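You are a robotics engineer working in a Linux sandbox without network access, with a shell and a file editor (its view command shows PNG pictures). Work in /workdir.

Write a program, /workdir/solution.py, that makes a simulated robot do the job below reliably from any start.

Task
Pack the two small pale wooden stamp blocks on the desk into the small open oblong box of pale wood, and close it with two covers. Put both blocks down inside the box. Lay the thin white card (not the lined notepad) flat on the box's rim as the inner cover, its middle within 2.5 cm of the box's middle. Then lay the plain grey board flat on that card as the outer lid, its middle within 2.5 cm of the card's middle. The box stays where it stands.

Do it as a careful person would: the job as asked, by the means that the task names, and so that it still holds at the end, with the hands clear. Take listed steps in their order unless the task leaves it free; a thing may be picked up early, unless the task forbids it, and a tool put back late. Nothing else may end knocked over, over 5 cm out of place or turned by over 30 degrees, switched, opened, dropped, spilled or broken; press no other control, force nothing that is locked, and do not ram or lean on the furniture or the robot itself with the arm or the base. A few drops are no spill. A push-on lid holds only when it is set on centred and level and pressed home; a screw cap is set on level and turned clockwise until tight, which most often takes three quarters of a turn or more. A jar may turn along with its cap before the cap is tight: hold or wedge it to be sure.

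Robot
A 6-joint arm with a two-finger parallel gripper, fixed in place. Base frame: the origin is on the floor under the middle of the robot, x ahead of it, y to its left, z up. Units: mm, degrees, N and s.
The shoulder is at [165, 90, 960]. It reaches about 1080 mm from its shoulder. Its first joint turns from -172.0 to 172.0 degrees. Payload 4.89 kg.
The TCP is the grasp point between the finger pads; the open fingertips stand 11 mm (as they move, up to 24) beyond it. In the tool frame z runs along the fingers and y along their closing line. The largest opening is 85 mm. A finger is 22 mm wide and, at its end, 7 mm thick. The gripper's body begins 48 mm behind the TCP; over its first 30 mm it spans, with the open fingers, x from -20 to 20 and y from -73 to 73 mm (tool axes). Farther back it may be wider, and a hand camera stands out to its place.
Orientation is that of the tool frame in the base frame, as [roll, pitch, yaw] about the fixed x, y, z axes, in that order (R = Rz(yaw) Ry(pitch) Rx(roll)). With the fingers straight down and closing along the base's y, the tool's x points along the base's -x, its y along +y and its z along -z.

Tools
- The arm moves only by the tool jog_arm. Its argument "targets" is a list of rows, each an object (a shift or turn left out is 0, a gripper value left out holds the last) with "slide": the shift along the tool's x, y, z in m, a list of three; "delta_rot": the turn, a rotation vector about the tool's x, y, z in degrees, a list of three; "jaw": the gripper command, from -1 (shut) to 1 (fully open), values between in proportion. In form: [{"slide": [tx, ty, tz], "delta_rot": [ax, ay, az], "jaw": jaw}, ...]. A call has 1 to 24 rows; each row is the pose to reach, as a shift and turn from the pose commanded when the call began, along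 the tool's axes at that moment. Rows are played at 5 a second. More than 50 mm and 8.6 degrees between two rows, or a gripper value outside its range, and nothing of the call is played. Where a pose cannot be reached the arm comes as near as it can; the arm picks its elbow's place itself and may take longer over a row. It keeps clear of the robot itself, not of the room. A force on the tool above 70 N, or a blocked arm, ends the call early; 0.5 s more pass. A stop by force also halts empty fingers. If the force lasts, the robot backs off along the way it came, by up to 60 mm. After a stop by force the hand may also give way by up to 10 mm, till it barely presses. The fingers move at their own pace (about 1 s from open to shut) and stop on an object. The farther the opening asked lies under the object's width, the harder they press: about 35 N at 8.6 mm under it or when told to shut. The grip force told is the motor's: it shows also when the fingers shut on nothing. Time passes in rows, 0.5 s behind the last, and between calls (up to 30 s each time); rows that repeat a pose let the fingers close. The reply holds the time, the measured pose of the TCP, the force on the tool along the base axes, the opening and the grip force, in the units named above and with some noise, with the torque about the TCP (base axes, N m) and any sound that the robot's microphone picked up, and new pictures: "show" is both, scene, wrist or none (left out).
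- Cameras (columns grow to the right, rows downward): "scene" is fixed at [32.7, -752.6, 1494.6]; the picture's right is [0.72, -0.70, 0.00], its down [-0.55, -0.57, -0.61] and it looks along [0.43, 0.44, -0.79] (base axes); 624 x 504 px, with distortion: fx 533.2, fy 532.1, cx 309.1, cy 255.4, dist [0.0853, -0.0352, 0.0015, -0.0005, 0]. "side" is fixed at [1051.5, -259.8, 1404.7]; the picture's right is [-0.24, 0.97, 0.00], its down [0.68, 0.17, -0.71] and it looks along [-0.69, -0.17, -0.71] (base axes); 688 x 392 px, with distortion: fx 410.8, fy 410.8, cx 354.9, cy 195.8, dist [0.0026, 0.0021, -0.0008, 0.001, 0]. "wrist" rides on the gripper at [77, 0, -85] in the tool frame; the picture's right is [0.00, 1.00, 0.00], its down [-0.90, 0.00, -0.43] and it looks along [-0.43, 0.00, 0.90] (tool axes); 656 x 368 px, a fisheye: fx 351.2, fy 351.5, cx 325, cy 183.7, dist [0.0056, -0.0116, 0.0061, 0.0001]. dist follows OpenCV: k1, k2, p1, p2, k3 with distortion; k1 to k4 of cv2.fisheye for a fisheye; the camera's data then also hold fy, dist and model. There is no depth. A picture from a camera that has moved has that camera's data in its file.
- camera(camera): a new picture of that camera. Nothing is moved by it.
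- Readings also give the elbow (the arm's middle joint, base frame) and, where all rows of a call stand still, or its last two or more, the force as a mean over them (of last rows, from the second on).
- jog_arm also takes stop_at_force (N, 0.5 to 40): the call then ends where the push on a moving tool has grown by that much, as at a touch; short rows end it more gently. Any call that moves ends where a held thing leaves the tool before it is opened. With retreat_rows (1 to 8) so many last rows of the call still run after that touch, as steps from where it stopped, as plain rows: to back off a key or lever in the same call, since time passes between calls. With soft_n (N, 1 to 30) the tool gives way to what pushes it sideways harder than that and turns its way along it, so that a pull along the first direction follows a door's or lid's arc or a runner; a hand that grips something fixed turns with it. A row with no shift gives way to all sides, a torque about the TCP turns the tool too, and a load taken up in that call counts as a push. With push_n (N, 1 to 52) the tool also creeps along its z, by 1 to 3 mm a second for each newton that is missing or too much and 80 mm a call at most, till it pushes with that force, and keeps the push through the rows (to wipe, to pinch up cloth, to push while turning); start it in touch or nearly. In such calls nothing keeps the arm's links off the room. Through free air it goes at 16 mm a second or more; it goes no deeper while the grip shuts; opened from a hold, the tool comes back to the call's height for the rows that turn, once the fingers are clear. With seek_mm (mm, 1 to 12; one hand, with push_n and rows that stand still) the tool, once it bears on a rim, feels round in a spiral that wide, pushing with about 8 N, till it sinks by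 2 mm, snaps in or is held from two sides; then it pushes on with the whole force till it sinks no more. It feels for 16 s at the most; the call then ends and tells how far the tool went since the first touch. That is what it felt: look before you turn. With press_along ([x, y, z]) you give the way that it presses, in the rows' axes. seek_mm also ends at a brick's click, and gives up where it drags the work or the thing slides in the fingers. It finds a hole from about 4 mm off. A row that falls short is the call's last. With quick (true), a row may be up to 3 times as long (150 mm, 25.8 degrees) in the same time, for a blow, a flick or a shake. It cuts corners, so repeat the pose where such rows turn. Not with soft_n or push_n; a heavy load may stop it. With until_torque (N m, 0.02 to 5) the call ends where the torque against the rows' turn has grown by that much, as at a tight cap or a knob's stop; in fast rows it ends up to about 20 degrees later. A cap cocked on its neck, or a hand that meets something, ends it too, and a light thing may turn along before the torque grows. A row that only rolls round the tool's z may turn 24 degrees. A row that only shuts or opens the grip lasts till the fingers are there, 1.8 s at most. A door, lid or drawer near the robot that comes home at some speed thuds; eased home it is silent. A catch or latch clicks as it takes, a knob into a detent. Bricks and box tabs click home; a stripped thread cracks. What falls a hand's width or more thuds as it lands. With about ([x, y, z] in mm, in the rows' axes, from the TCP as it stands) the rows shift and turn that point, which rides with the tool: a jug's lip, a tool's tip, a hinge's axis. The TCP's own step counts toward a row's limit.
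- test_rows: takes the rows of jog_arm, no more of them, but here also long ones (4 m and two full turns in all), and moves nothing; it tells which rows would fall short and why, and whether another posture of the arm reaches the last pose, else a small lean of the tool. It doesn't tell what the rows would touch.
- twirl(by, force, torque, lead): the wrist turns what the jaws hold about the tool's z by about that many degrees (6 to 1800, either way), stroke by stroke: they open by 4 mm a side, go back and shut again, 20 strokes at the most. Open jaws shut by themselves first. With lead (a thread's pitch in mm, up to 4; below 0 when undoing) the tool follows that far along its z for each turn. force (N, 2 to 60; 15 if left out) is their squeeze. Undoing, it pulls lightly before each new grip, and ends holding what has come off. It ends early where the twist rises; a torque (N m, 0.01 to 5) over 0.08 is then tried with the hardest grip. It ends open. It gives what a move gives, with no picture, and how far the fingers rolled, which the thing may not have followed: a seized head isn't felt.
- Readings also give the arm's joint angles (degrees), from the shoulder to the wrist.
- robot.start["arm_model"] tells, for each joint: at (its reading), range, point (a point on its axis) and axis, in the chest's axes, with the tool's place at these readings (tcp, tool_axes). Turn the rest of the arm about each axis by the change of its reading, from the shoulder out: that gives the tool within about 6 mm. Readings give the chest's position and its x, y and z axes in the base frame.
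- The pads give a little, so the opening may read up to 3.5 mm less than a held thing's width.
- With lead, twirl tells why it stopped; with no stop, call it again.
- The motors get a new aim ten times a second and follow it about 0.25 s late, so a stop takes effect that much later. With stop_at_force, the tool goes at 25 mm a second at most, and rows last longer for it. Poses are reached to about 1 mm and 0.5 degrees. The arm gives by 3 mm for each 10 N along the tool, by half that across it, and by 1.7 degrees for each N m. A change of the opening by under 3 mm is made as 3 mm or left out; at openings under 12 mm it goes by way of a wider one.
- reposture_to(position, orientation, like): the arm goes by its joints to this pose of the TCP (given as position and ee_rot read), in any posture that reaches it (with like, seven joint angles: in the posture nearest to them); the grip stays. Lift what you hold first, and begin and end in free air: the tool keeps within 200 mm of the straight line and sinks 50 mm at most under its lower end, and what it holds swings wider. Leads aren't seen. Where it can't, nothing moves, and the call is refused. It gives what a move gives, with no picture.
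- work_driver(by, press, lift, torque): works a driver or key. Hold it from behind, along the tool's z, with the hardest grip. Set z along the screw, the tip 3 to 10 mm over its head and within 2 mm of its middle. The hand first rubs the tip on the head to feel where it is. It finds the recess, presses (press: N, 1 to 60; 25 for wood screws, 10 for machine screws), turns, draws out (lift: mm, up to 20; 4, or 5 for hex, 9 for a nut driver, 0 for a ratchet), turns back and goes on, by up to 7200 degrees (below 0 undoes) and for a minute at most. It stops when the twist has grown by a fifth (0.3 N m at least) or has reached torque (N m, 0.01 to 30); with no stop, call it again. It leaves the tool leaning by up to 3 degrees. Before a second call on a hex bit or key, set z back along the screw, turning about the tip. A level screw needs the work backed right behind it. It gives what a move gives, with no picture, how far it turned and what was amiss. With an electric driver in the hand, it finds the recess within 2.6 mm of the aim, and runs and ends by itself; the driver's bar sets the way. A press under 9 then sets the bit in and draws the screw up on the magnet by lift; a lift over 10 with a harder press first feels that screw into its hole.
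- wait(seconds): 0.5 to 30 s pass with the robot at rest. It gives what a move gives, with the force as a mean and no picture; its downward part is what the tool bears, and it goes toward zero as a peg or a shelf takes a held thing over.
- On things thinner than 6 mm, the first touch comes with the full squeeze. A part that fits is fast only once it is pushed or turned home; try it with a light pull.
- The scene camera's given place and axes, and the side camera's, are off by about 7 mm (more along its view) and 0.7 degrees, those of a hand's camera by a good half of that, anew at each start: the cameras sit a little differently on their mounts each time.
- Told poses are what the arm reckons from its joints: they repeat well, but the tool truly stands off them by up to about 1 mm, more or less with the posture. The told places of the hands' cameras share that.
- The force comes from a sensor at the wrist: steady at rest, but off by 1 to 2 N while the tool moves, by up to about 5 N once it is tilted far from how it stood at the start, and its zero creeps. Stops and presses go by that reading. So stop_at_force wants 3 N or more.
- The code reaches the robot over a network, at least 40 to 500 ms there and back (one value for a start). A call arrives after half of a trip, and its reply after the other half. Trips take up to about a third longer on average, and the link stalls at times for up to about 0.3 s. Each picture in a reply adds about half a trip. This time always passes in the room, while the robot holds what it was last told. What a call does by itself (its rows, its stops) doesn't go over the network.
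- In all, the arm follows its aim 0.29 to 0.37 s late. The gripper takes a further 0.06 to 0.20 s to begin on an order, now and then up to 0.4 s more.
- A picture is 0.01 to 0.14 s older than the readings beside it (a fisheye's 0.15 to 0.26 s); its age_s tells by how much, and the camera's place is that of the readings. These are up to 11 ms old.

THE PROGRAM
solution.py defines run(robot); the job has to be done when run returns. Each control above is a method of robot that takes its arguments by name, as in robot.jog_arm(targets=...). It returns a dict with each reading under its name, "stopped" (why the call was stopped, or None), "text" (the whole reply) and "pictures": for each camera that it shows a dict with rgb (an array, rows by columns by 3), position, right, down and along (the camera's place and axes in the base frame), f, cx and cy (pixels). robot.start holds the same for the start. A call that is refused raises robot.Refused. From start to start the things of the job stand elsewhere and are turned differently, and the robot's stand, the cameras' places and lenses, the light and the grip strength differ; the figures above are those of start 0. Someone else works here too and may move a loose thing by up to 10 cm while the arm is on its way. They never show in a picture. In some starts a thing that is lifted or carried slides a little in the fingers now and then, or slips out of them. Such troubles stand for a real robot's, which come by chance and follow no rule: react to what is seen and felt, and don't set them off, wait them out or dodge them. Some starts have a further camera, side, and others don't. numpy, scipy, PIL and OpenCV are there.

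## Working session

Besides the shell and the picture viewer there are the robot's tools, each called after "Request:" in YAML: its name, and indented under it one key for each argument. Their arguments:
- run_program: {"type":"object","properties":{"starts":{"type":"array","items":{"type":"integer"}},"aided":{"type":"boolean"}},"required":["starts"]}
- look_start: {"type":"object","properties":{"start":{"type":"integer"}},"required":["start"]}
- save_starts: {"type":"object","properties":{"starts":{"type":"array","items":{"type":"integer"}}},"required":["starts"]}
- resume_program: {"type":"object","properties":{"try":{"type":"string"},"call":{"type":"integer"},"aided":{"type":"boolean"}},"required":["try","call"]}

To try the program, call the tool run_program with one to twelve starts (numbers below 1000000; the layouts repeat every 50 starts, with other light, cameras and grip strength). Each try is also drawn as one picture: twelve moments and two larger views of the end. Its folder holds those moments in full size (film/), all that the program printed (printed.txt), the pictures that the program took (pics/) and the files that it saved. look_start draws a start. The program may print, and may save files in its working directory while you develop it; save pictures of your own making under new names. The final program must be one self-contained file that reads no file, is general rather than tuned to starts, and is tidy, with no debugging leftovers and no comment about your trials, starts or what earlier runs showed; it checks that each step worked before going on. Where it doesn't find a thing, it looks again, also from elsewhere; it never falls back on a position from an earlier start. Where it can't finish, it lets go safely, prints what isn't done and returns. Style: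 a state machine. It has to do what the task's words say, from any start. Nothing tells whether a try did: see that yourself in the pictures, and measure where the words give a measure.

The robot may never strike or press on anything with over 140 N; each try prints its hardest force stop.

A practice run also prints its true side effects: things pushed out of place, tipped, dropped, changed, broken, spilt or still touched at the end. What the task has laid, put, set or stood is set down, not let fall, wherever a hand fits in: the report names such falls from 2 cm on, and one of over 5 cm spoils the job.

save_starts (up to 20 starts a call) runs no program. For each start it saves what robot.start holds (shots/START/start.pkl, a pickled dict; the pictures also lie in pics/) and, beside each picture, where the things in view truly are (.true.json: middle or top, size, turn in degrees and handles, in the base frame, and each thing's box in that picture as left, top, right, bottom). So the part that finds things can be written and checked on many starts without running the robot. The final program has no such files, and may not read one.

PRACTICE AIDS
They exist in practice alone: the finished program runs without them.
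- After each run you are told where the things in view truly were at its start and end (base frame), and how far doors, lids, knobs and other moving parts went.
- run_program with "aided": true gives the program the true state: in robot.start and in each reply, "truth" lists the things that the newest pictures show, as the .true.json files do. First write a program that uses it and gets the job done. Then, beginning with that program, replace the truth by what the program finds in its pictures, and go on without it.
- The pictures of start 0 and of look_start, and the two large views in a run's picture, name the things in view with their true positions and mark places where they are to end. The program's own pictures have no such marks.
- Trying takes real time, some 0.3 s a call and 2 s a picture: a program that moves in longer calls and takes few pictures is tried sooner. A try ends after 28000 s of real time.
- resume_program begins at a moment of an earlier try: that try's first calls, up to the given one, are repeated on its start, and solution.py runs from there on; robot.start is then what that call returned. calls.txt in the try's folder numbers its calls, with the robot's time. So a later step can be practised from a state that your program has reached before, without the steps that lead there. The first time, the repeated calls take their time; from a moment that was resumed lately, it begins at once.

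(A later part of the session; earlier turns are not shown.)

View /workdir/v/a.png

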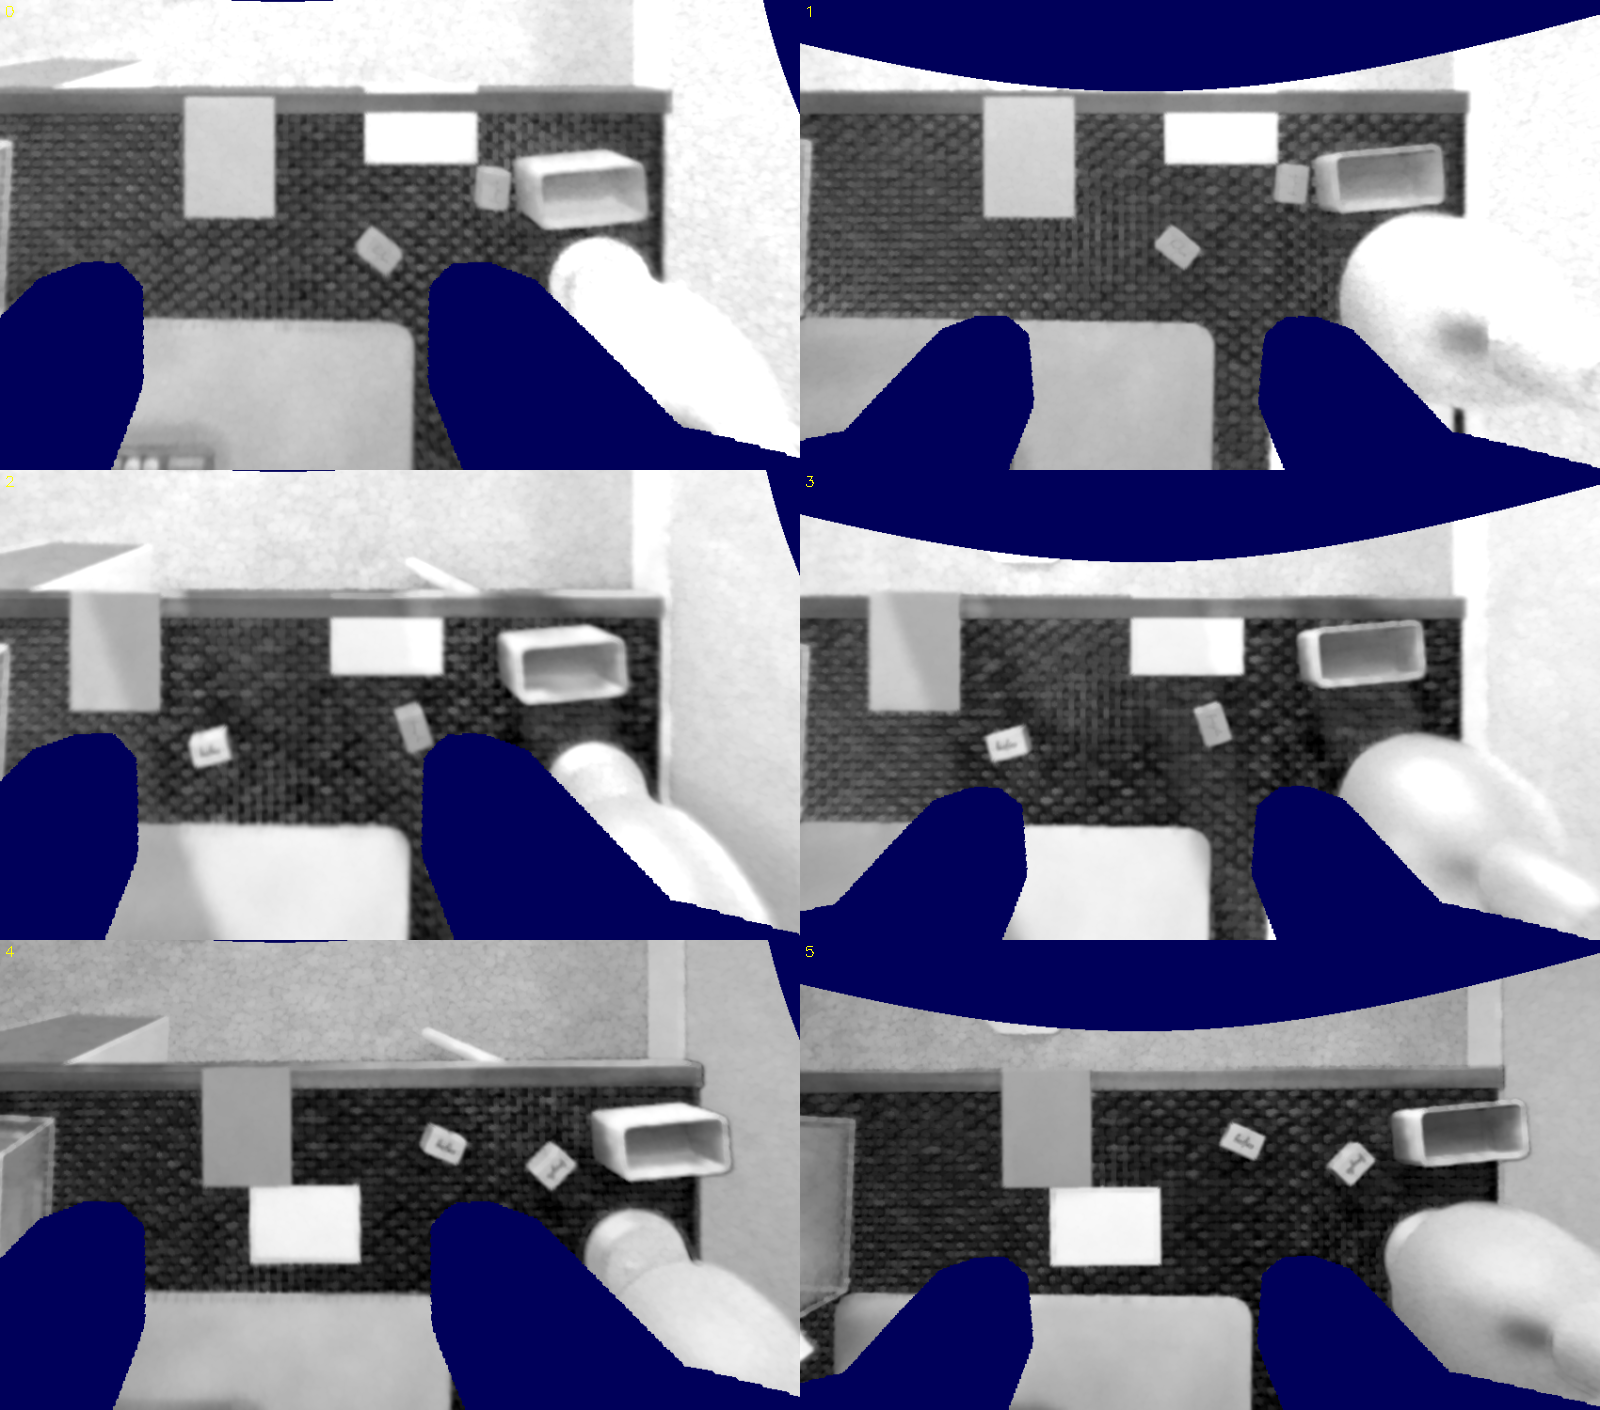

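```bash
cd /workdir; ls; ls src dev runs; wc -l src/*.py dev/*.py
```

```text
dev
mont.py
pics
runs
shots
solution.py
src
start0
tr.py
tr2.py
v
dev:
c1.py
cam.py
common.py
d1.py
e1.py
e2.py
e3.py
e4.py
explib.py
g1.py
g2.py
p1.py

runs:
003_start0
004_start0
005_start0
006_start10
006_start13
006_start18
006_start20
006_start22
006_start26
006_start28
006_start3
006_start39
006_start4
006_start5
006_start8

src:
a_head.py
b_hand.py
c_vision.py
  162 src/a_head.py
   33 src/b_hand.py
  325 src/c_vision.py
   24 dev/c1.py
   28 dev/cam.py
   19 dev/common.py
   12 dev/d1.py
   20 dev/e1.py
   28 dev/e2.py
   42 dev/e3.py
   13 dev/e4.py
   41 dev/explib.py
   24 dev/g1.py
   18 dev/g2.py
   45 dev/p1.py
  834 total
```

```bash
cd /workdir; cat src/a_head.py src/b_hand.py src/c_vision.py
```

```text
"""Pack two stamps into a wooden box and close it with a card and a board.

The hand camera finds the desk, the tall things on it and the things of the job by
their outlines.  The stamps are pinched from above and set down in the box.  Each
cover is slid over the desk's front edge, taken by its faces with a level hand and
laid on the box.  Lengths are in mm and angles in degrees, in the base frame.
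"""
from collections import Counter
from dataclasses import dataclass, replace
from enum import Enum, auto
from itertools import product

import cv2
import numpy as np
from scipy.optimize import least_squares
from scipy.spatial.transform import Rotation

UP = np.array([0.0, 0.0, 1.0])


class Trouble(Exception):
    """A step did not work out; the job looks again and goes on from what it sees."""


# ---------------------------------------------------------------- geometry

def turn(axis, angle):
    axis = np.asarray(axis, float)
    return Rotation.from_rotvec(axis / np.linalg.norm(axis) * angle, degrees=True).as_matrix()


def heading(angle):
    return np.array([np.cos(np.radians(angle)), np.sin(np.radians(angle)), 0.0])


def wrap(angle, period=360.0):
    return (angle + period / 2) % period - period / 2


def ramp(value, low, high):
    return np.clip((value - low) / (high - low), 0.0, 1.0)


def grid(*axes):
    return np.stack(np.meshgrid(*axes, indexing="ij"), -1).reshape(-1, len(axes))


def span(reach, step):
    count = int(reach // step)
    return step * np.arange(-count, count + 1.0)


@dataclass(frozen=True)
class Shape:
    name: str
    length: float
    width: float
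    height: float


STAMP = Shape("stamp", 48.0, 34.0, 23.0)
STAMP_ON_SIDE = Shape("stamp", 48.0, 23.0, 34.0)
BOX = Shape("box", 130.0, 70.0, 50.0)
CARD = Shape("card", 148.0, 105.0, 1.0)
BOARD = Shape("board", 160.0, 120.0, 4.0)
BOX_WALL, BOX_FLOOR = 4.5, 8.0
DESK_HEIGHT = 735.0     # nominal; the hand feels for the true one
TRIM_WIDTH = 27.0       # the wooden strip along the desk's front
SHADE_RADIUS, SHADE_RIM, LAMP_HEIGHT = 83.0, 151.0, 305.0
FOOT_RADIUS, FOOT_HEIGHT = 70.0, 30.0
SORTER_HEIGHT = 410.0


@dataclass(frozen=True)
class Thing:
    """A block that stands level: its middle, the heading of its length, its underside."""
    shape: Shape
    x: float
    y: float
    yaw: float
    foot: float
    score: float = 1.0

    @property
    def top(self):
        return self.foot + self.shape.height

    @property
    def xy(self):
        return np.array([self.x, self.y])

    def point(self, along=0.0, across=0.0, height=0.0):
        return (np.array([self.x, self.y, self.foot + height])
                + along * heading(self.yaw) + across * heading(self.yaw + 90))

    def local(self, points):
        return (points - self.point()) @ turn(UP, self.yaw)

    def lattice(self, count=2, grow=0.0):
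        """Points spread evenly over the underside and the top."""
        unit = np.linspace(-1, 1, count)
        local = grid(unit * (self.shape.length / 2 + grow), unit * (self.shape.width / 2 + grow),
                     [0.0, self.shape.height])
        return local @ turn(UP, self.yaw).T + self.point()

    def distance(self, points):
        half = np.array([self.shape.length, self.shape.width, self.shape.height]) / 2
        return block_distance(np.abs(self.local(points) - half[2] * UP) - half)

    def gap_to(self, other):
        return float(np.linalg.norm(self.xy - other.xy))


def block_distance(beyond):
    """Signed distance to a block, from how far points lie beyond its faces."""
    return np.linalg.norm(np.maximum(beyond, 0), axis=-1) + np.minimum(beyond.max(-1), 0)


@dataclass
class Desk:
    """The desk's top and front edge, and the tall things that stand on it."""
    z: float = DESK_HEIGHT
    edge_y: float = None        # where the front edge crosses x = 0
    yaw: float = 0.0            # heading of the front edge
    sorter_x: float = None      # the file sorter's face that looks at the work
    shade: np.ndarray = None    # the axes of the lamp's shade and foot
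    foot: np.ndarray = None

    def depth(self, points):
        """How far points lie behind the front edge."""
        return (np.asarray(points)[..., :2] - [0.0, self.edge_y]) @ heading(self.yaw - 90)[:2]

    def point(self, x, depth, height=0.0):
        on_edge = np.array([x, self.edge_y + x * np.tan(np.radians(self.yaw)), self.z + height])
        return on_edge + depth * heading(self.yaw - 90)

    def shade_points(self):
        rings = grid(np.radians([0, 25, 50, 75]), np.radians(np.arange(0, 360, 20)))
        rise, around = rings.T
        unit = np.stack([np.cos(rise) * np.cos(around), np.cos(rise) * np.sin(around), np.sin(rise)], 1)
        return np.array([*self.shade, self.z + SHADE_RIM]) + (SHADE_RADIUS + 3) * unit

    def distance(self, points):
        """Signed distance from points to the desk, the file sorter and the lamp."""
        depth, height = self.depth(points), points[..., 2] - self.z

        def post(axis, radius, low, high):
            out = np.linalg.norm(points[..., :2] - axis, axis=-1) - radius
            return block_distance(np.stack([out, low - height, height - high], -1))

        dome = np.linalg.norm(points - [*self.shade, self.z + SHADE_RIM], axis=-1) - SHADE_RADIUS - 3
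        beside = np.linalg.norm(points[..., :2] - self.shade, axis=-1) - SHADE_RADIUS - 3
        under = block_distance(np.stack([beside, SHADE_RIM - height], -1))
        return np.minimum.reduce([
            block_distance(np.stack([-depth, height], -1)),
            block_distance(np.stack([points[..., 0] - self.sorter_x, 40 - depth, height - SORTER_HEIGHT], -1)) - 12,
            np.where(height < SHADE_RIM, under, dome),
            post(self.shade, 32, SHADE_RIM + 20, LAMP_HEIGHT),
            post(self.foot, FOOT_RADIUS, 0, FOOT_HEIGHT + 5),
            post(self.foot, 50, 0, LAMP_HEIGHT)])


# ---------------------------------------------------------------- the hand's shape

JAW_OPEN = 85.0
FINGER_HALF, FINGER_THICK = 11.5, 14.0


def fingertip(opening):
    """How far the fingertips stand beyond the TCP."""
    return np.sqrt(57.5 ** 2 - (opening / 2 - 5.7) ** 2) - 33.0


def finger_spheres(opening, side):
    """One finger's pad and its linkage as rows of (x, y, z, radius) in the tool frame."""
    face, tip = opening / 2, fingertip(opening)
    pad = [(x, side * (face + out), tip - back, 0.0)
           for back, thick in ((0, 7.0), (6, FINGER_THICK), (16, FINGER_THICK), (26, FINGER_THICK), (36, FINGER_THICK))
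           for out in (0.0, thick) for x in (-FINGER_HALF, 0.0, FINGER_HALF)]
    crank = np.arccos((face - 5.7) / 57.5) - np.radians(56.7)
    knuckle = np.array([30.6 + 31.7 * np.cos(crank), -83.5 + 31.7 * np.sin(crank)])
    inner, outer = np.array([face + 10, tip - 45]), np.array([face + 26, tip - 51])
    joints = [inner, (inner + outer) / 2] + [outer + (knuckle - outer) * t for t in (0, 0.33, 0.67, 1)]
    links = [(x, side * y, z, 7.5) for y, z in joints for x in (-10.0, 10.0)]
    return np.array(pad), np.array(links)


def hand_spheres(opening):
    """Fingers, body, camera and cable block as rows of (x, y, z, radius)."""
    body = [(0, -15, -66, 21), (0, 15, -66, 21), (83, 0, -98, 24), (55, 0, -114, 12)]
    body += [(0, 0, z, 40) for z in (-100, -125, -150)]
    body += [(-48, y, z, 9) for y in (-9, 9) for z in (-86, -99, -112)]
    return np.vstack([*finger_spheres(opening, -1), *finger_spheres(opening, 1), body])


# ---------------------------------------------------------------- seeing

MAP_ORIGIN, MAP_STEP, MAP_SIZE = np.array([-200.0, -1100.0]), 1.25, (1000, 700)
SIDE_NORMALS = np.array([[1.0, 0.0], [0.0, 1.0], [-1.0, 0.0], [0.0, -1.0]])


def paleness(rgb):
    """Near 1 for white and grey, near 0.5 for the desk's cane, in any light."""
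    return 1 - (rgb[..., 0] - rgb[..., 2]) / (rgb[..., 0] + 10)


def disc(diameter):
    size = int(diameter / MAP_STEP) // 2 * 2 + 1
    return cv2.getStructuringElement(cv2.MORPH_ELLIPSE, (size, size))


class View:
    """A picture of the hand camera, and the same picture laid flat on the desk's plane."""

    def __init__(self, picture, hand_parts):
        self.picture = picture
        self.rgb = np.asarray(picture["rgb"], np.float32)
        self.hand_parts = hand_parts
        self.focal = np.array([picture["f"], picture.get("fy", picture["f"])])
        self.centre = np.array([picture["cx"], picture["cy"]])
        self.lens = np.asarray(picture.get("dist", np.zeros(5)), float)
        self.fisheye = picture.get("model") == "fisheye"
        self.seat(np.zeros(6))

    def seat(self, mount):
        """Correct the told place of the camera by a shift and a turn in its own axes."""
        told = Rotation.from_matrix([self.picture[axis] for axis in ("right", "down", "along")]).as_matrix()
        self.place = np.asarray(self.picture["position"], float) + mount[:3] @ told
        self.axes = Rotation.from_rotvec(mount[3:], degrees=True).as_matrix() @ told

    def project(self, points):
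        local = (points - self.place) @ self.axes.T
        aside = np.hypot(local[..., 0], local[..., 1]) + 1e-9
        angle, k = np.minimum(np.arctan2(aside, local[..., 2]), 1.3), self.lens
        if self.fisheye:
            radius = angle * np.polyval([k[3], k[2], k[1], k[0], 1], angle ** 2)
        else:
            flat = np.tan(np.minimum(angle, 0.95))
            radius = flat * np.polyval([k[4], k[1], k[0], 1], flat ** 2)
        return local[..., :2] * (radius / aside)[..., None] * self.focal + self.centre

    def sample(self, image, points):
        pixels = self.project(points).astype(np.float32)
        flat = pixels.reshape(-1, pixels.shape[-2], 2)
        values = cv2.remap(image, flat, None, cv2.INTER_LINEAR)
        return values.reshape(points.shape[:-1] + image.shape[2:])

    def lay_flat(self, desk):
        """Make the maps: what is in sight, how pale and how bright it is."""
        self.z = desk.z
        self.sight = np.zeros(self.rgb.shape[:2], np.float32)
        self.sight[3:-3, 3:-3] = 1
        for part in self.hand_parts + ([desk.shade_points()] if desk.shade is not None else []):
            hull = cv2.convexHull(self.project(part).round().astype(np.int32))
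            cv2.fillConvexPoly(self.sight, hull, 0)
        self.sight = cv2.erode(self.sight, np.ones((5, 5)))
        columns, rows = np.meshgrid(*(np.arange(count) for count in MAP_SIZE))
        self.cells = np.dstack([np.dstack([columns, rows]) * MAP_STEP + MAP_ORIGIN, np.full(rows.shape, desk.z)])
        self.seen = self.sample(self.sight, self.cells) > 0.99
        colours = cv2.GaussianBlur(self.sample(self.rgb, self.cells), (0, 0), 0.8)
        self.pale = paleness(colours)
        self.plain = cv2.morphologyEx(self.pale, cv2.MORPH_OPEN, disc(7))
        self.bright = np.log(colours[..., 1] + 10)
        self.blue = cv2.blur(colours[..., 2], (5, 5))
        woven = self.seen & (self.plain < 0.62) & (self.plain > 0.25)
        if woven.sum() < 500:
            raise Trouble("the desk is not in the picture")
        self.cane = float(np.median(self.plain[woven]))
        self.cane_blue = float(np.median(self.blue[woven]))
        self.not_cane = ramp(self.plain, self.cane + 0.06, self.cane + 0.16)
        self.tint = self.rgb[..., 2] - (self.cane + 0.03) * self.rgb[..., 0]

    def cell(self, points):
        """Flat indices of the map cells in which points show."""
        drop = (self.place[2] - self.z) / np.maximum(self.place[2] - points[..., 2:], 1.0)
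        spot = self.place[:2] + (points[..., :2] - self.place[:2]) * drop
        index = np.clip(np.rint((spot - MAP_ORIGIN) / MAP_STEP), 0, np.array(MAP_SIZE) - 1).astype(np.int32)
        return index[..., 1] * MAP_SIZE[0] + index[..., 0]

    def shadow(self, things, grow=0.0):
        """The map cells that things cover."""
        mask = np.zeros(self.seen.shape, np.uint8)
        for thing in things:
            rows, columns = np.divmod(self.cell(thing.lattice(grow=grow)), MAP_SIZE[0])
            cv2.fillConvexPoly(mask, cv2.convexHull(np.stack([columns, rows], 1).astype(np.int32)), 1)
        return mask > 0


def outline(shape, poses, foot, eye, count):
    """Points on the four sides of a block's outline as seen from eye, and their outward normals.

    The arrays run over (pose, side, point, xyz).  A side that faces the eye shows its
    lower edge against the ground, any other side its upper edge.
    """
    half = np.array([shape.length, shape.width]) / 2
    along = SIDE_NORMALS[:, ::-1] * (half - min(0.2 * shape.width, 10.0))
    local = (SIDE_NORMALS * half)[:, None] + along[:, None] * np.linspace(-1, 1, count)[:, None]
    cos, sin = np.cos(np.radians(poses[:, 2])), np.sin(np.radians(poses[:, 2]))
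    spin = np.stack([np.stack([cos, sin], 1), np.stack([-sin, cos], 1)], 1)
    normals = (SIDE_NORMALS @ spin)[:, :, None]
    points = local[None] @ spin[:, None] + poses[:, None, None, :2]
    facing = ((eye[:2] - points) * normals).sum(-1, keepdims=True) > 0
    rubber = 2.5 if shape is STAMP else 0.0
    points = np.concatenate([points, np.where(facing, foot + rubber, foot + shape.height)], -1)
    return points, np.concatenate([normals, np.zeros_like(normals[..., :1])], -1)


def under_trim(desk, shape, points):
    """The card is so thin that it cannot be told from the strip along the desk's front."""
    if shape is not CARD:
        return np.zeros(points.shape[:-1], bool)
    return (np.abs(desk.depth(points) - TRIM_WIDTH / 2) < TRIM_WIDTH / 2 + 3) & (points[..., 2] < desk.z + 10)


def rate(views, sights, desk, shape, poses, foot, reach):
    """From 0 to 1, how well the views show a pale block's whole outline at each pose."""
    evidence, count, pale, pale_count = (np.zeros((len(poses), 4)) for _ in range(4))
    for view, sight in zip(views, sights):
        points, normals = outline(shape, poses, foot, view.place, 7)
        inner = view.cell(points - normals * (min(reach, 2.0) if shape is BOX else reach))
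        outer = view.cell(points + normals * reach)
        usable = sight.take(inner) & sight.take(outer) & ~under_trim(desk, shape, points)
        inside = view.pale.take(inner)
        on_cane = ramp(inside - view.plain.take(outer), 0.04, 0.18)
        on_pale = ramp(np.hypot(inside - view.pale.take(outer),
                                0.6 * (view.bright.take(inner) - view.bright.take(outer))), 0.025, 0.10)
        ground = view.not_cane.take(outer)
        step = (on_cane * (1 - ground) + 0.9 * on_pale * ground) * ramp(inside - view.cane, 0.06, 0.16)
        evidence += (step * usable).sum(-1)
        count += usable.sum(-1)
        if shape is not BOX:
            middle = np.column_stack([poses[:, :2], np.full(len(poses), foot + shape.height)])[:, None, None]
            face = middle + (points - middle) * [0.7, 0.7, 0.0]
            cells = view.cell(face)
            usable = sight.take(cells) & ~under_trim(desk, shape, face)
            lit = ramp(view.blue.take(cells) / view.cane_blue, *((0.7, 1.0) if shape is BOARD else (1.0, 1.35)))
            pale += (view.not_cane.take(cells) * lit * usable).sum(-1)
            pale_count += usable.sum(-1)
    shown = count >= 2
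    sides = evidence / np.maximum(count, 1)
    mean = (sides * shown).sum(1) / np.maximum(shown.sum(1), 1)
    score = (0.7 * mean + 0.3 * np.where(shown, sides, 1).min(1)) * (shown.sum(1) >= 3)
    score *= np.where(shown.all(1), 1.0, 0.92)
    if shape is not BOX:
        score *= ramp(pale.sum(1) / np.maximum(pale_count.sum(1), 1), 0.5, 0.9)
    return score


def search(views, desk, shape, spots, yaws, foot, hidden=()):
    """The best match of a shape over the given spots and headings, or None."""
    sights = [view.seen & ~view.shadow(hidden, 3.0) for view in views]
    if shape is not BOX:
        tops = np.column_stack([spots, np.full(len(spots), foot + shape.height)])
        filled, count = np.zeros(len(spots)), np.zeros(len(spots))
        size = (int(0.6 * shape.width / MAP_STEP),) * 2
        for view, sight in zip(views, sights):
            fill = np.maximum(view.not_cane, under_trim(desk, shape, view.cells))
            cells = view.cell(tops)
            filled += cv2.blur(fill, size).take(cells) * sight.take(cells)
            count += sight.take(cells)
        spots = spots[filled > 0.75 * np.maximum(count, 1)]
    if not len(spots):
        return None

    def best(poses, reach, keep):
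        scores = np.concatenate([rate(views, sights, desk, shape, part, foot, reach)
                                 for part in np.array_split(poses, len(poses) // 8000 + 1)])
        order = np.argsort(-scores)[:keep]
        return poses[order], scores[order]

    poses = np.column_stack([np.repeat(spots, len(yaws), 0), np.tile(yaws, len(spots))])
    rough, _ = best(poses, 5.5, 25)
    twist = np.degrees(2.5 / shape.length)
    nearby = grid(span(3, 1.5), span(3, 1.5), span(2 * twist, twist))
    poses, scores = best((rough[:, None] + nearby).reshape(-1, 3), 3.0, 1)
    return Thing(shape, *poses[0], foot, float(scores[0]))


def edge_marks(view, desk, thing, reach, sight):
    """Where the picture shows pieces of a thing's outline: rows of (side, x, y, z, weight)."""
    pieces = 2 if thing.shape.name == "stamp" else 4
    points, normals = outline(thing.shape, np.array([[thing.x, thing.y, thing.yaw]]), thing.foot, view.place, pieces * 12)
    points, normals = points[0].reshape(4, pieces, 12, 3), normals[0]
    marks = []
    for side, piece in product(range(4), range(pieces)):
        line, normal = points[side, piece], normals[side, 0]
        pixels = view.project(np.array([line[0], line[-1], line[0] + normal]))
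        run, off = pixels[1] - pixels[0], pixels[2] - pixels[0]
        pixel = np.linalg.norm(run) / max(abs(run[0] * off[1] - run[1] * off[0]), 1e-6)
        offsets = span(reach + 4 * pixel, pixel / 4)
        band = line + offsets[:, None, None] * normal
        if pixel > 4 or not sight.take(view.cell(band)).all() or under_trim(desk, thing.shape, line).any():
            continue
        profile = view.sample(view.tint, band).mean(1)
        fall = profile[:-10] - profile[10:]
        if view.not_cane.take(view.cell(band[-1])).mean() > 0.5:
            light = view.sample(view.rgb, band).mean((1, 2))
            fall = np.hypot(fall, 0.5 * (light[:-10] - light[10:]))
        offsets = offsets[5:-5]
        peak = int(np.argmax(np.where(np.abs(offsets) <= reach, fall, -np.inf)))
        if fall[peak] < 8 or fall[peak] < fall[peak - 1:peak + 2].max():
            continue
        near = slice(max(peak - 5, 0), peak + 6)
        weights = np.maximum(fall[near] - 0.6 * fall[peak], 0)
        shift = weights @ offsets[near] / weights.sum()
        marks.append([side, *(line.mean(0) + shift * normal), min(fall[peak] / 25, 1.0) / (0.3 + 0.4 * pixel)])
    return np.array(marks).reshape(-1, 5)


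def outline_misses(thing, sides, points):
    """How far points lie outside the named sides of a thing."""
    normals = SIDE_NORMALS[sides.astype(int)]
    half = np.abs(normals) @ [thing.shape.length / 2, thing.shape.width / 2]
    return (thing.local(points)[:, :2] * normals).sum(1) - half


def moved(thing, change):
    return replace(thing, x=thing.x + change[0], y=thing.y + change[1], yaw=thing.yaw + change[2])


def sharpen(views, desk, thing, hidden=()):
    """Fit a roughly known thing to the edges in the pictures."""
    sights = [view.seen & ~view.shadow(hidden, 3.0) for view in views]
    for reach in (4.0, 2.5):
        marks = np.vstack([edge_marks(view, desk, thing, reach, sight) for view, sight in zip(views, sights)])
        if len(marks) < 4:
            break

        def misses(change):
            fit = outline_misses(moved(thing, change[:3]), marks[:, 0], marks[:, 1:4]) - change[3]
            return np.concatenate([fit * marks[:, 4], change * [0.2, 0.2, 0.2, 1.5]])

        thing = moved(thing, least_squares(misses, np.zeros(4), loss="cauchy").x)
    return thing


def calibrate(views, desk, things, mount, reach):
    """Find the camera's true seat: the one with which all views agree on the things' outlines."""
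    marks = []
    for view, (index, thing) in product(views, enumerate(things)):
        taller = [other for other in things if other.top > thing.top]
        found = edge_marks(view, desk, thing, reach, view.seen & ~view.shadow(taller, 4.0))
        marks.append((view, index, found, (found[:, 1:4] - view.place) @ view.axes.T))

    def misses(values):
        for view in views:
            view.seat(values[:6])
        changes = values[6:].reshape(-1, 4)
        parts = [values[:6] / [3.0, 3.0, 3.0, 0.4, 0.4, 0.4], (changes * [0.05, 0.05, 0.05, 1.5]).ravel()]
        for view, index, found, rays in marks:
            rays = rays @ view.axes
            points = view.place + rays * ((found[:, 3] - view.place[2]) / rays[:, 2])[:, None]
            fit = outline_misses(moved(things[index], changes[index]), found[:, 0], points) - changes[index, 3]
            parts.append(fit * found[:, 4])
        return np.concatenate(parts)

    values = least_squares(misses, np.concatenate([mount, np.zeros(4 * len(things))]), loss="soft_l1", f_scale=0.7).x
    for view in views:
        view.seat(values[:6])
    return values[:6], [moved(thing, change) for thing, change in zip(things, values[6:].reshape(-1, 4))]


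def find_edge(views, z):
    """The desk's front edge as (y at x = 0, heading): cane, then the strip, then the floor."""
    xs, ys, best = np.arange(100.0, 700.0, 4.0), np.arange(-700.0, -270.0, 1.0), (0.0, None)
    for yaw in span(8, 0.25):
        points = np.dstack(np.broadcast_arrays(xs, ys[:, None] + (xs - 400) * np.tan(np.radians(yaw)), z))
        inner, outer, count = np.zeros((3, len(ys)))
        for view in views:
            cells = [view.cell(points + [0, shift, 0]) for shift in (-TRIM_WIDTH - 3, -TRIM_WIDTH + 3, -3, 3)]
            usable = view.seen.take(cells[0]) & view.seen.take(cells[3])
            cane, strip, lip, floor = (view.plain.take(cell) for cell in cells)
            shade = view.bright.take(cells[2]) - view.bright.take(cells[3])
            inner += (np.clip(strip - cane, -0.2, 0.2) * usable).sum(1)
            outer += (np.clip(floor - lip + 0.3 * shade, -0.3, 0.3) * usable).sum(1)
            count += usable.sum(1)
        scores = np.sqrt(np.maximum(inner, 0) * np.maximum(outer, 0)) / np.maximum(count, 100)
        scores = np.convolve(scores, np.ones(5) / 5, "same")
        if scores.max() > best[0]:
            best = scores.max(), (ys[scores.argmax()] - 400 * np.tan(np.radians(yaw)), yaw)
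    return best[1] if best[0] > 0.04 else None


def find_lamp_part(views, spots, radius, z):
    """The axis of a round, black part of the lamp whose widest ring lies at height z."""
    ring = np.array([heading(angle) for angle in range(0, 360, 12)])
    blacks = []
    for view in views:
        black = ramp(paleness(view.rgb), 0.68, 0.78) * ramp(-view.rgb[..., 1], -150, -110)
        blacks.append(cv2.GaussianBlur(black.astype(np.float32), (0, 0), 1.0))
    for gap in (9.0, 3.0):
        middles = np.column_stack([spots, np.full(len(spots), z)])[:, None]
        total, count = np.zeros((2, len(spots)))
        for view, black in zip(views, blacks):
            inner, outer = middles + (radius - gap) * ring, middles + (radius + gap) * ring
            usable = view.sample(view.sight, outer) > 0.99
            inside, outside = view.sample(black, inner), view.sample(black, outer)
            core = view.sample(black, middles + 0.6 * radius * ring)
            total += ((inside * (1 - outside) - (1 - inside) * 0.5 - (1 - core) * 0.3) * usable).sum(1)
            count += usable.sum(1)
        scores = total / np.maximum(count, 15 * len(views))
        axis, score = spots[scores.argmax()], scores.max()
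        spots = axis + grid(span(12, 1.5), span(12, 1.5))
    return axis if score > 0.1 else None


def find_sorter(views, desk, covers):
    """The x at which the flat desk ends toward the file sorter."""
    xs = np.arange(-190.0, 400.0, 2.0)
    points = np.array([[desk.point(x, depth) for depth in range(100, 270, 4)] for x in xs])
    flat, count = np.zeros((2, len(xs)))
    for view in views:
        cells = view.cell(points)
        bare = (view.not_cane < 0.5) | view.shadow(covers, 3.0)
        flat += (bare & view.seen).take(cells).sum(1)
        count += view.seen.take(cells).sum(1)
    votes = np.where(count > 10, flat / np.maximum(count, 1) - 0.5, -0.5)
    return float(xs[np.argmin(np.cumsum(votes))]) + 6.0
```

```bash
cd /workdir; cat dev/explib.py dev/common.py dev/p1.py dev/e4.py; cat tr.py mont.py
```

```text
import numpy as np, pickle, time
from scipy.spatial.transform import Rotation as Rot

def rot(axis,deg): 
    a=np.array(axis,float); return Rot.from_rotvec(a/np.linalg.norm(a)*np.radians(deg)).as_matrix()
DOWN=np.array([[0,1,0],[1,0,0],[0,0,-1.]])  # columns: x=+y, y=+x, z=-z
class Arm:
    def __init__(s,robot):
        s.r=robot; s.take(robot.start)
    def take(s,d):
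        s.d=d; s.p=np.array(d['position'],float); s.R=Rot.from_euler('xyz',d['ee_rot'],degrees=True).as_matrix(); return d
    def go(s,p=None,R=None,jaw=None,step=40,turn=7,hold=0,**kw):
        p=s.p if p is None else np.array(p,float); R=s.R if R is None else R
        while True:
            dp=s.R.T@(p-s.p); rv=Rot.from_matrix(s.R.T@R).as_rotvec(degrees=True)
            n=int(max(1,np.ceil(np.linalg.norm(dp)/step),np.ceil(np.linalg.norm(rv)/turn)))
            m=min(n,24-hold)
            rows=[{'slide':list(dp*(i+1)/n/1000),'delta_rot':list(rv*(i+1)/n)} for i in range(m)]
            rows+=[dict(rows[-1]) for _ in range(hold)]
            if jaw is not None:
                for r in rows: r['jaw']=jaw/42.5-1
            d=s.take(s.r.jog_arm(targets=rows,**kw))
            if m==n or d['stopped']: return d
    def say(s,tag):
        d=s.d; print(tag,'t',d['t'],'p',d['position'],'rot',d['ee_rot'],'F',d['ft_force'],'T',d['ft_torque'],'w',d['grip_width'],'gf',d['gripper_force'],'q',d['joint angles'],'stop',d['stopped'])
def ik(p,R,flip):
    w=p-242*R[:,2]-[60,0,960]
    q1=np.arctan2(w[1],w[0])-np.arcsin(134/np.hypot(w[0],w[1]))
    r=np.array([np.cos(q1),np.sin(q1),0]); l=np.array([-r[1],r[0],0])
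    q5=np.arccos(R[:,2]@l)*(-1 if flip else 1)
    u=np.cross(R[:,2],l)/np.sin(q5)
    a,b=(w-100*u)@r,(w-100*u)[2]
    q3=np.arccos((a*a+b*b-425**2-392**2)/(2*425*392))
    q2=np.arctan2(a,b)-np.arctan2(392*np.sin(q3),425+392*np.cos(q3))
    q4=np.degrees(q2+q3-np.arctan2(u@r,u[2]))+90; q4=(q4+76)%360-76
    q6=np.arctan2(np.cross(-u,R[:,0])@R[:,2],-u@R[:,0])
    return [np.degrees(q1),np.degrees(q2),0,np.degrees(q3),q4,np.degrees(q5),np.degrees(q6)]
def level(head,up,pitch=0):
    z=np.array([np.cos(np.radians(head)),np.sin(np.radians(head)),0]); y=np.array([0,0,1. if up else -1.]); R=np.stack([np.cross(y,z),y,z],1)
    return rot(np.cross([0,0,1],z),pitch)@R
def eul(R): return list(Rot.from_matrix(R).as_euler('xyz',degrees=True))
import sys,time,pickle,glob,os; sys.path.insert(0,'.')
from tr import truth
from mont import mont
exec(''.join(open(f).read() for f in sorted(glob.glob('src/[a-z]_*.py'))))
def parts(p,R,w,pad=6):
    out=[]
    for side in (-1,1):
        for sp in finger_spheres(w,side):
            pts=(sp[:,None,:3]+(sp[:,None,3:]+pad)*np.vstack([np.eye(3),-np.eye(3)])).reshape(-1,3)
            out.append(pts@R.T+p)
    return out
NAMES={'card':'insert card','board':'cover board','box':'wooden box','stamp':'wooden stamp'}
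def err(t,T):
    if t is None: return 'None'
    c=min((u for u in T if u['name']==NAMES[t.shape.name]),key=lambda u:np.hypot(u['centre'][0]-t.x,u['centre'][1]-t.y))
    return '%s %.2f(%.1f %.1f %.1f)'%(t.shape.name,t.score,t.x-c['centre'][0],t.y-c['centre'][1],wrap(t.yaw-c['yaw']-(90 if t.shape is BOARD else 0),180))
def survey_views(s):
    L=pickle.load(open(f'runs/006_start{s}/log.pkl','rb'))
    return [View(l[3]['pictures']['wrist'],parts(l[1],l[2],85)) for l in L]
import sys,time,pickle; sys.path.insert(0,'.')
from tr import truth
exec(''.join(open('src/'+f).read() for f in ('a_head.py','b_hand.py','c_vision.py')))
def parts(p,R,w,pad=6):
    out=[]
    for side in (-1,1):
        for sp in finger_spheres(w,side):
            pts=(sp[:,None,:3]+(sp[:,None,3:]+pad)*np.vstack([np.eye(3),-np.eye(3)])).reshape(-1,3)
            out.append(pts@R.T+p)
    return out
def err(t,T):
    nm={'card':'insert card','board':'cover board','box':'wooden box','stamp':'wooden stamp'}[t.shape.name]
    c=min((u for u in T if u['name']==nm),key=lambda u:np.hypot(u['centre'][0]-t.x,u['centre'][1]-t.y))
    return '%s %.2f(%.1f %.1f %.1f)'%(t.shape.name,t.score,t.x-c['centre'][0],t.y-c['centre'][1],wrap(t.yaw-c['yaw']-(90 if t.shape is BOARD else 0),180))
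for s in [int(a) for a in sys.argv[1:]] or (3,4,5,8,10,13,18,20,22,26,28,39):
    t0=time.time()
    L=pickle.load(open(f'runs/006_start{s}/log.pkl','rb')); T=truth(s); dk=[t for t in T if t['name']=='cane desk top'][0]['top']
    V=[View(l[3]['pictures']['wrist'],parts(l[1],l[2],85)) for l in L]
    desk=Desk()
    for v in V: v.lay_flat(desk)
    desk.edge_y,desk.yaw=find_edge(V[:2],desk.z)
    sp=np.array([desk.point(x,d)[:2] for x in range(300,950,8) for d in range(60,500,8)])
    desk.shade=find_lamp_part(V[:3],sp,SHADE_RADIUS,desk.z+SHADE_RIM)
    for v in V: v.lay_flat(desk)
    sp=desk.shade+grid(span(130,8),span(130,8))
    desk.foot=find_lamp_part(V[:3],sp,FOOT_RADIUS,desk.z+FOOT_HEIGHT/2)
    t1=time.time()
    S=V[:2]
    area=lambda x0,x1,d0,d1,st:np.array([desk.point(x,d)[:2] for x in np.arange(x0,x1,st) for d in np.arange(d0,d1,st)])
    box=search(S,desk,BOX,area(300,900,30,300,6),np.arange(0,180,6.),desk.z)
    card=search(S,desk,CARD,area(0,800,0,300,6),np.arange(0,180,5.),desk.z,[box])
    board=search(S,desk,BOARD,area(0,800,0,300,6),np.arange(0,180,5.),desk.z,[box])
    desk.sorter_x=find_sorter(S,desk,[card,board])
    st=[]
    for k in range(3):
        st.append(search(S,desk,STAMP,area(desk.sorter_x+20,850,5,520,5),np.arange(0,180,12.),desk.z,[box]+st))
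    t2=time.time()
    print(s,'edge %.1f %.2f'%(desk.edge_y+400*np.tan(np.radians(desk.yaw))-dk[1]-332,desk.yaw),'shade',desk.shade-[dk[0]+586,dk[1]+101],'foot',None if desk.foot is None else desk.foot-[dk[0]+665,dk[1]+75],'sorter',desk.sorter_x-dk[0],'t %.1f %.1f'%(t1-t0,t2-t1))
    th=[box,card,board]+st
    print('    ',*[err(t,T) for t in th])
    th=th[:5]; m=np.zeros(6)
    for reach in (7,3,2):
        m,th=calibrate(V,desk,th,m,reach)
        for v in V: v.lay_flat(desk)
    print('    ',*[err(t,T) for t in th],np.round(m,1),'t %.1f'%(time.time()-t2))
def run(robot):
    a=Arm(robot); log=[]
    def pic(tag):
        d=robot.camera(camera='wrist'); log.append((tag,a.p,a.R,d))
    a.go([a.p[0],a.p[1],max(a.p[2],1165)])
    a.go([300,-400,1165],step=48); a.go(R=DOWN,turn=8.5,hold=1); pic('v1')
    Z=lambda d:rot([0,0,1],d); X=lambda d:rot([1,0,0],d)
    a.go([380,-600,1110],Z(0)@X(12)@DOWN,hold=1); pic('v2')
    a.go([560,-440,1100],Z(-50)@X(10)@DOWN,hold=1); pic('v3')
    a.go([330,-470,1080],Z(70)@X(20)@DOWN,hold=1); pic('v4')
    a.go([560,-380,980],X(5)@DOWN,hold=1); pic('v5')
    a.go([330,-420,940],Z(-15)@DOWN,hold=1); pic('v6')
    pickle.dump(log,open('log.pkl','wb'))
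import json,pickle,sys,glob,os
import numpy as np
def truth(s):
    out=[]
    for c in ['scene','side','wrist']:
        f=f'shots/{s}/pics/000_{c}.true.json'
        if os.path.exists(f):
            for t in json.load(open(f))['things']:
                if not any(o['name']==t['name'] and o.get('centre')==t.get('centre') for o in out): out.append(t)
    return out
if __name__=='__main__':
  seen={}
  for s in sorted(int(x) for x in os.listdir('shots')):
    d=pickle.load(open(f'shots/{s}/start.pkl','rb'))
    T=truth(s)
    g=lambda n:[[int(v) for v in t.get('centre',t.get('top'))[:2]]+[int(t['yaw'])] for t in T if t['name']==n]
    print(s,'tcp',[int(v) for v in d['position']],int(d['ee_rot'][2]),'ch',int(d['chest position'][2]),'side' if 'side' in d['pictures'] else '-','desk',*g('cane desk top'),'box',*g('wooden box'),'card',*g('insert card'),'board',*g('cover board'),'st',*g('wooden stamp'))
    for t in T:
        seen.setdefault(t['name'],(s,t))
  for k,v in seen.items(): print(v)
import sys,cv2,numpy as np
def mont(files,out,cols=3,w=620,labels=None):
    ims=[]
    for i,f in enumerate(files):
        im=cv2.imread(f) if isinstance(f,str) else f
        h=int(im.shape[0]*w/im.shape[1]); im=cv2.resize(im,(w,h),interpolation=cv2.INTER_AREA if w<im.shape[1] else cv2.INTER_CUBIC)
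        lab=labels[i] if labels else (f[-28:] if isinstance(f,str) else str(i))
        cv2.putText(im,lab,(4,16),0,0.5,(0,255,255),1)
        ims.append(im)
    H=max(i.shape[0] for i in ims)
    ims=[np.pad(i,((0,H-i.shape[0]),(0,0),(0,0))) for i in ims]
    while len(ims)%cols: ims.append(np.zeros_like(ims[0]))
    cv2.imwrite(out,np.vstack([np.hstack(ims[i:i+cols]) for i in range(0,len(ims),cols)]))
if __name__=='__main__':
    mont(sys.argv[4:],sys.argv[1],int(sys.argv[2]),int(sys.argv[3]))
```

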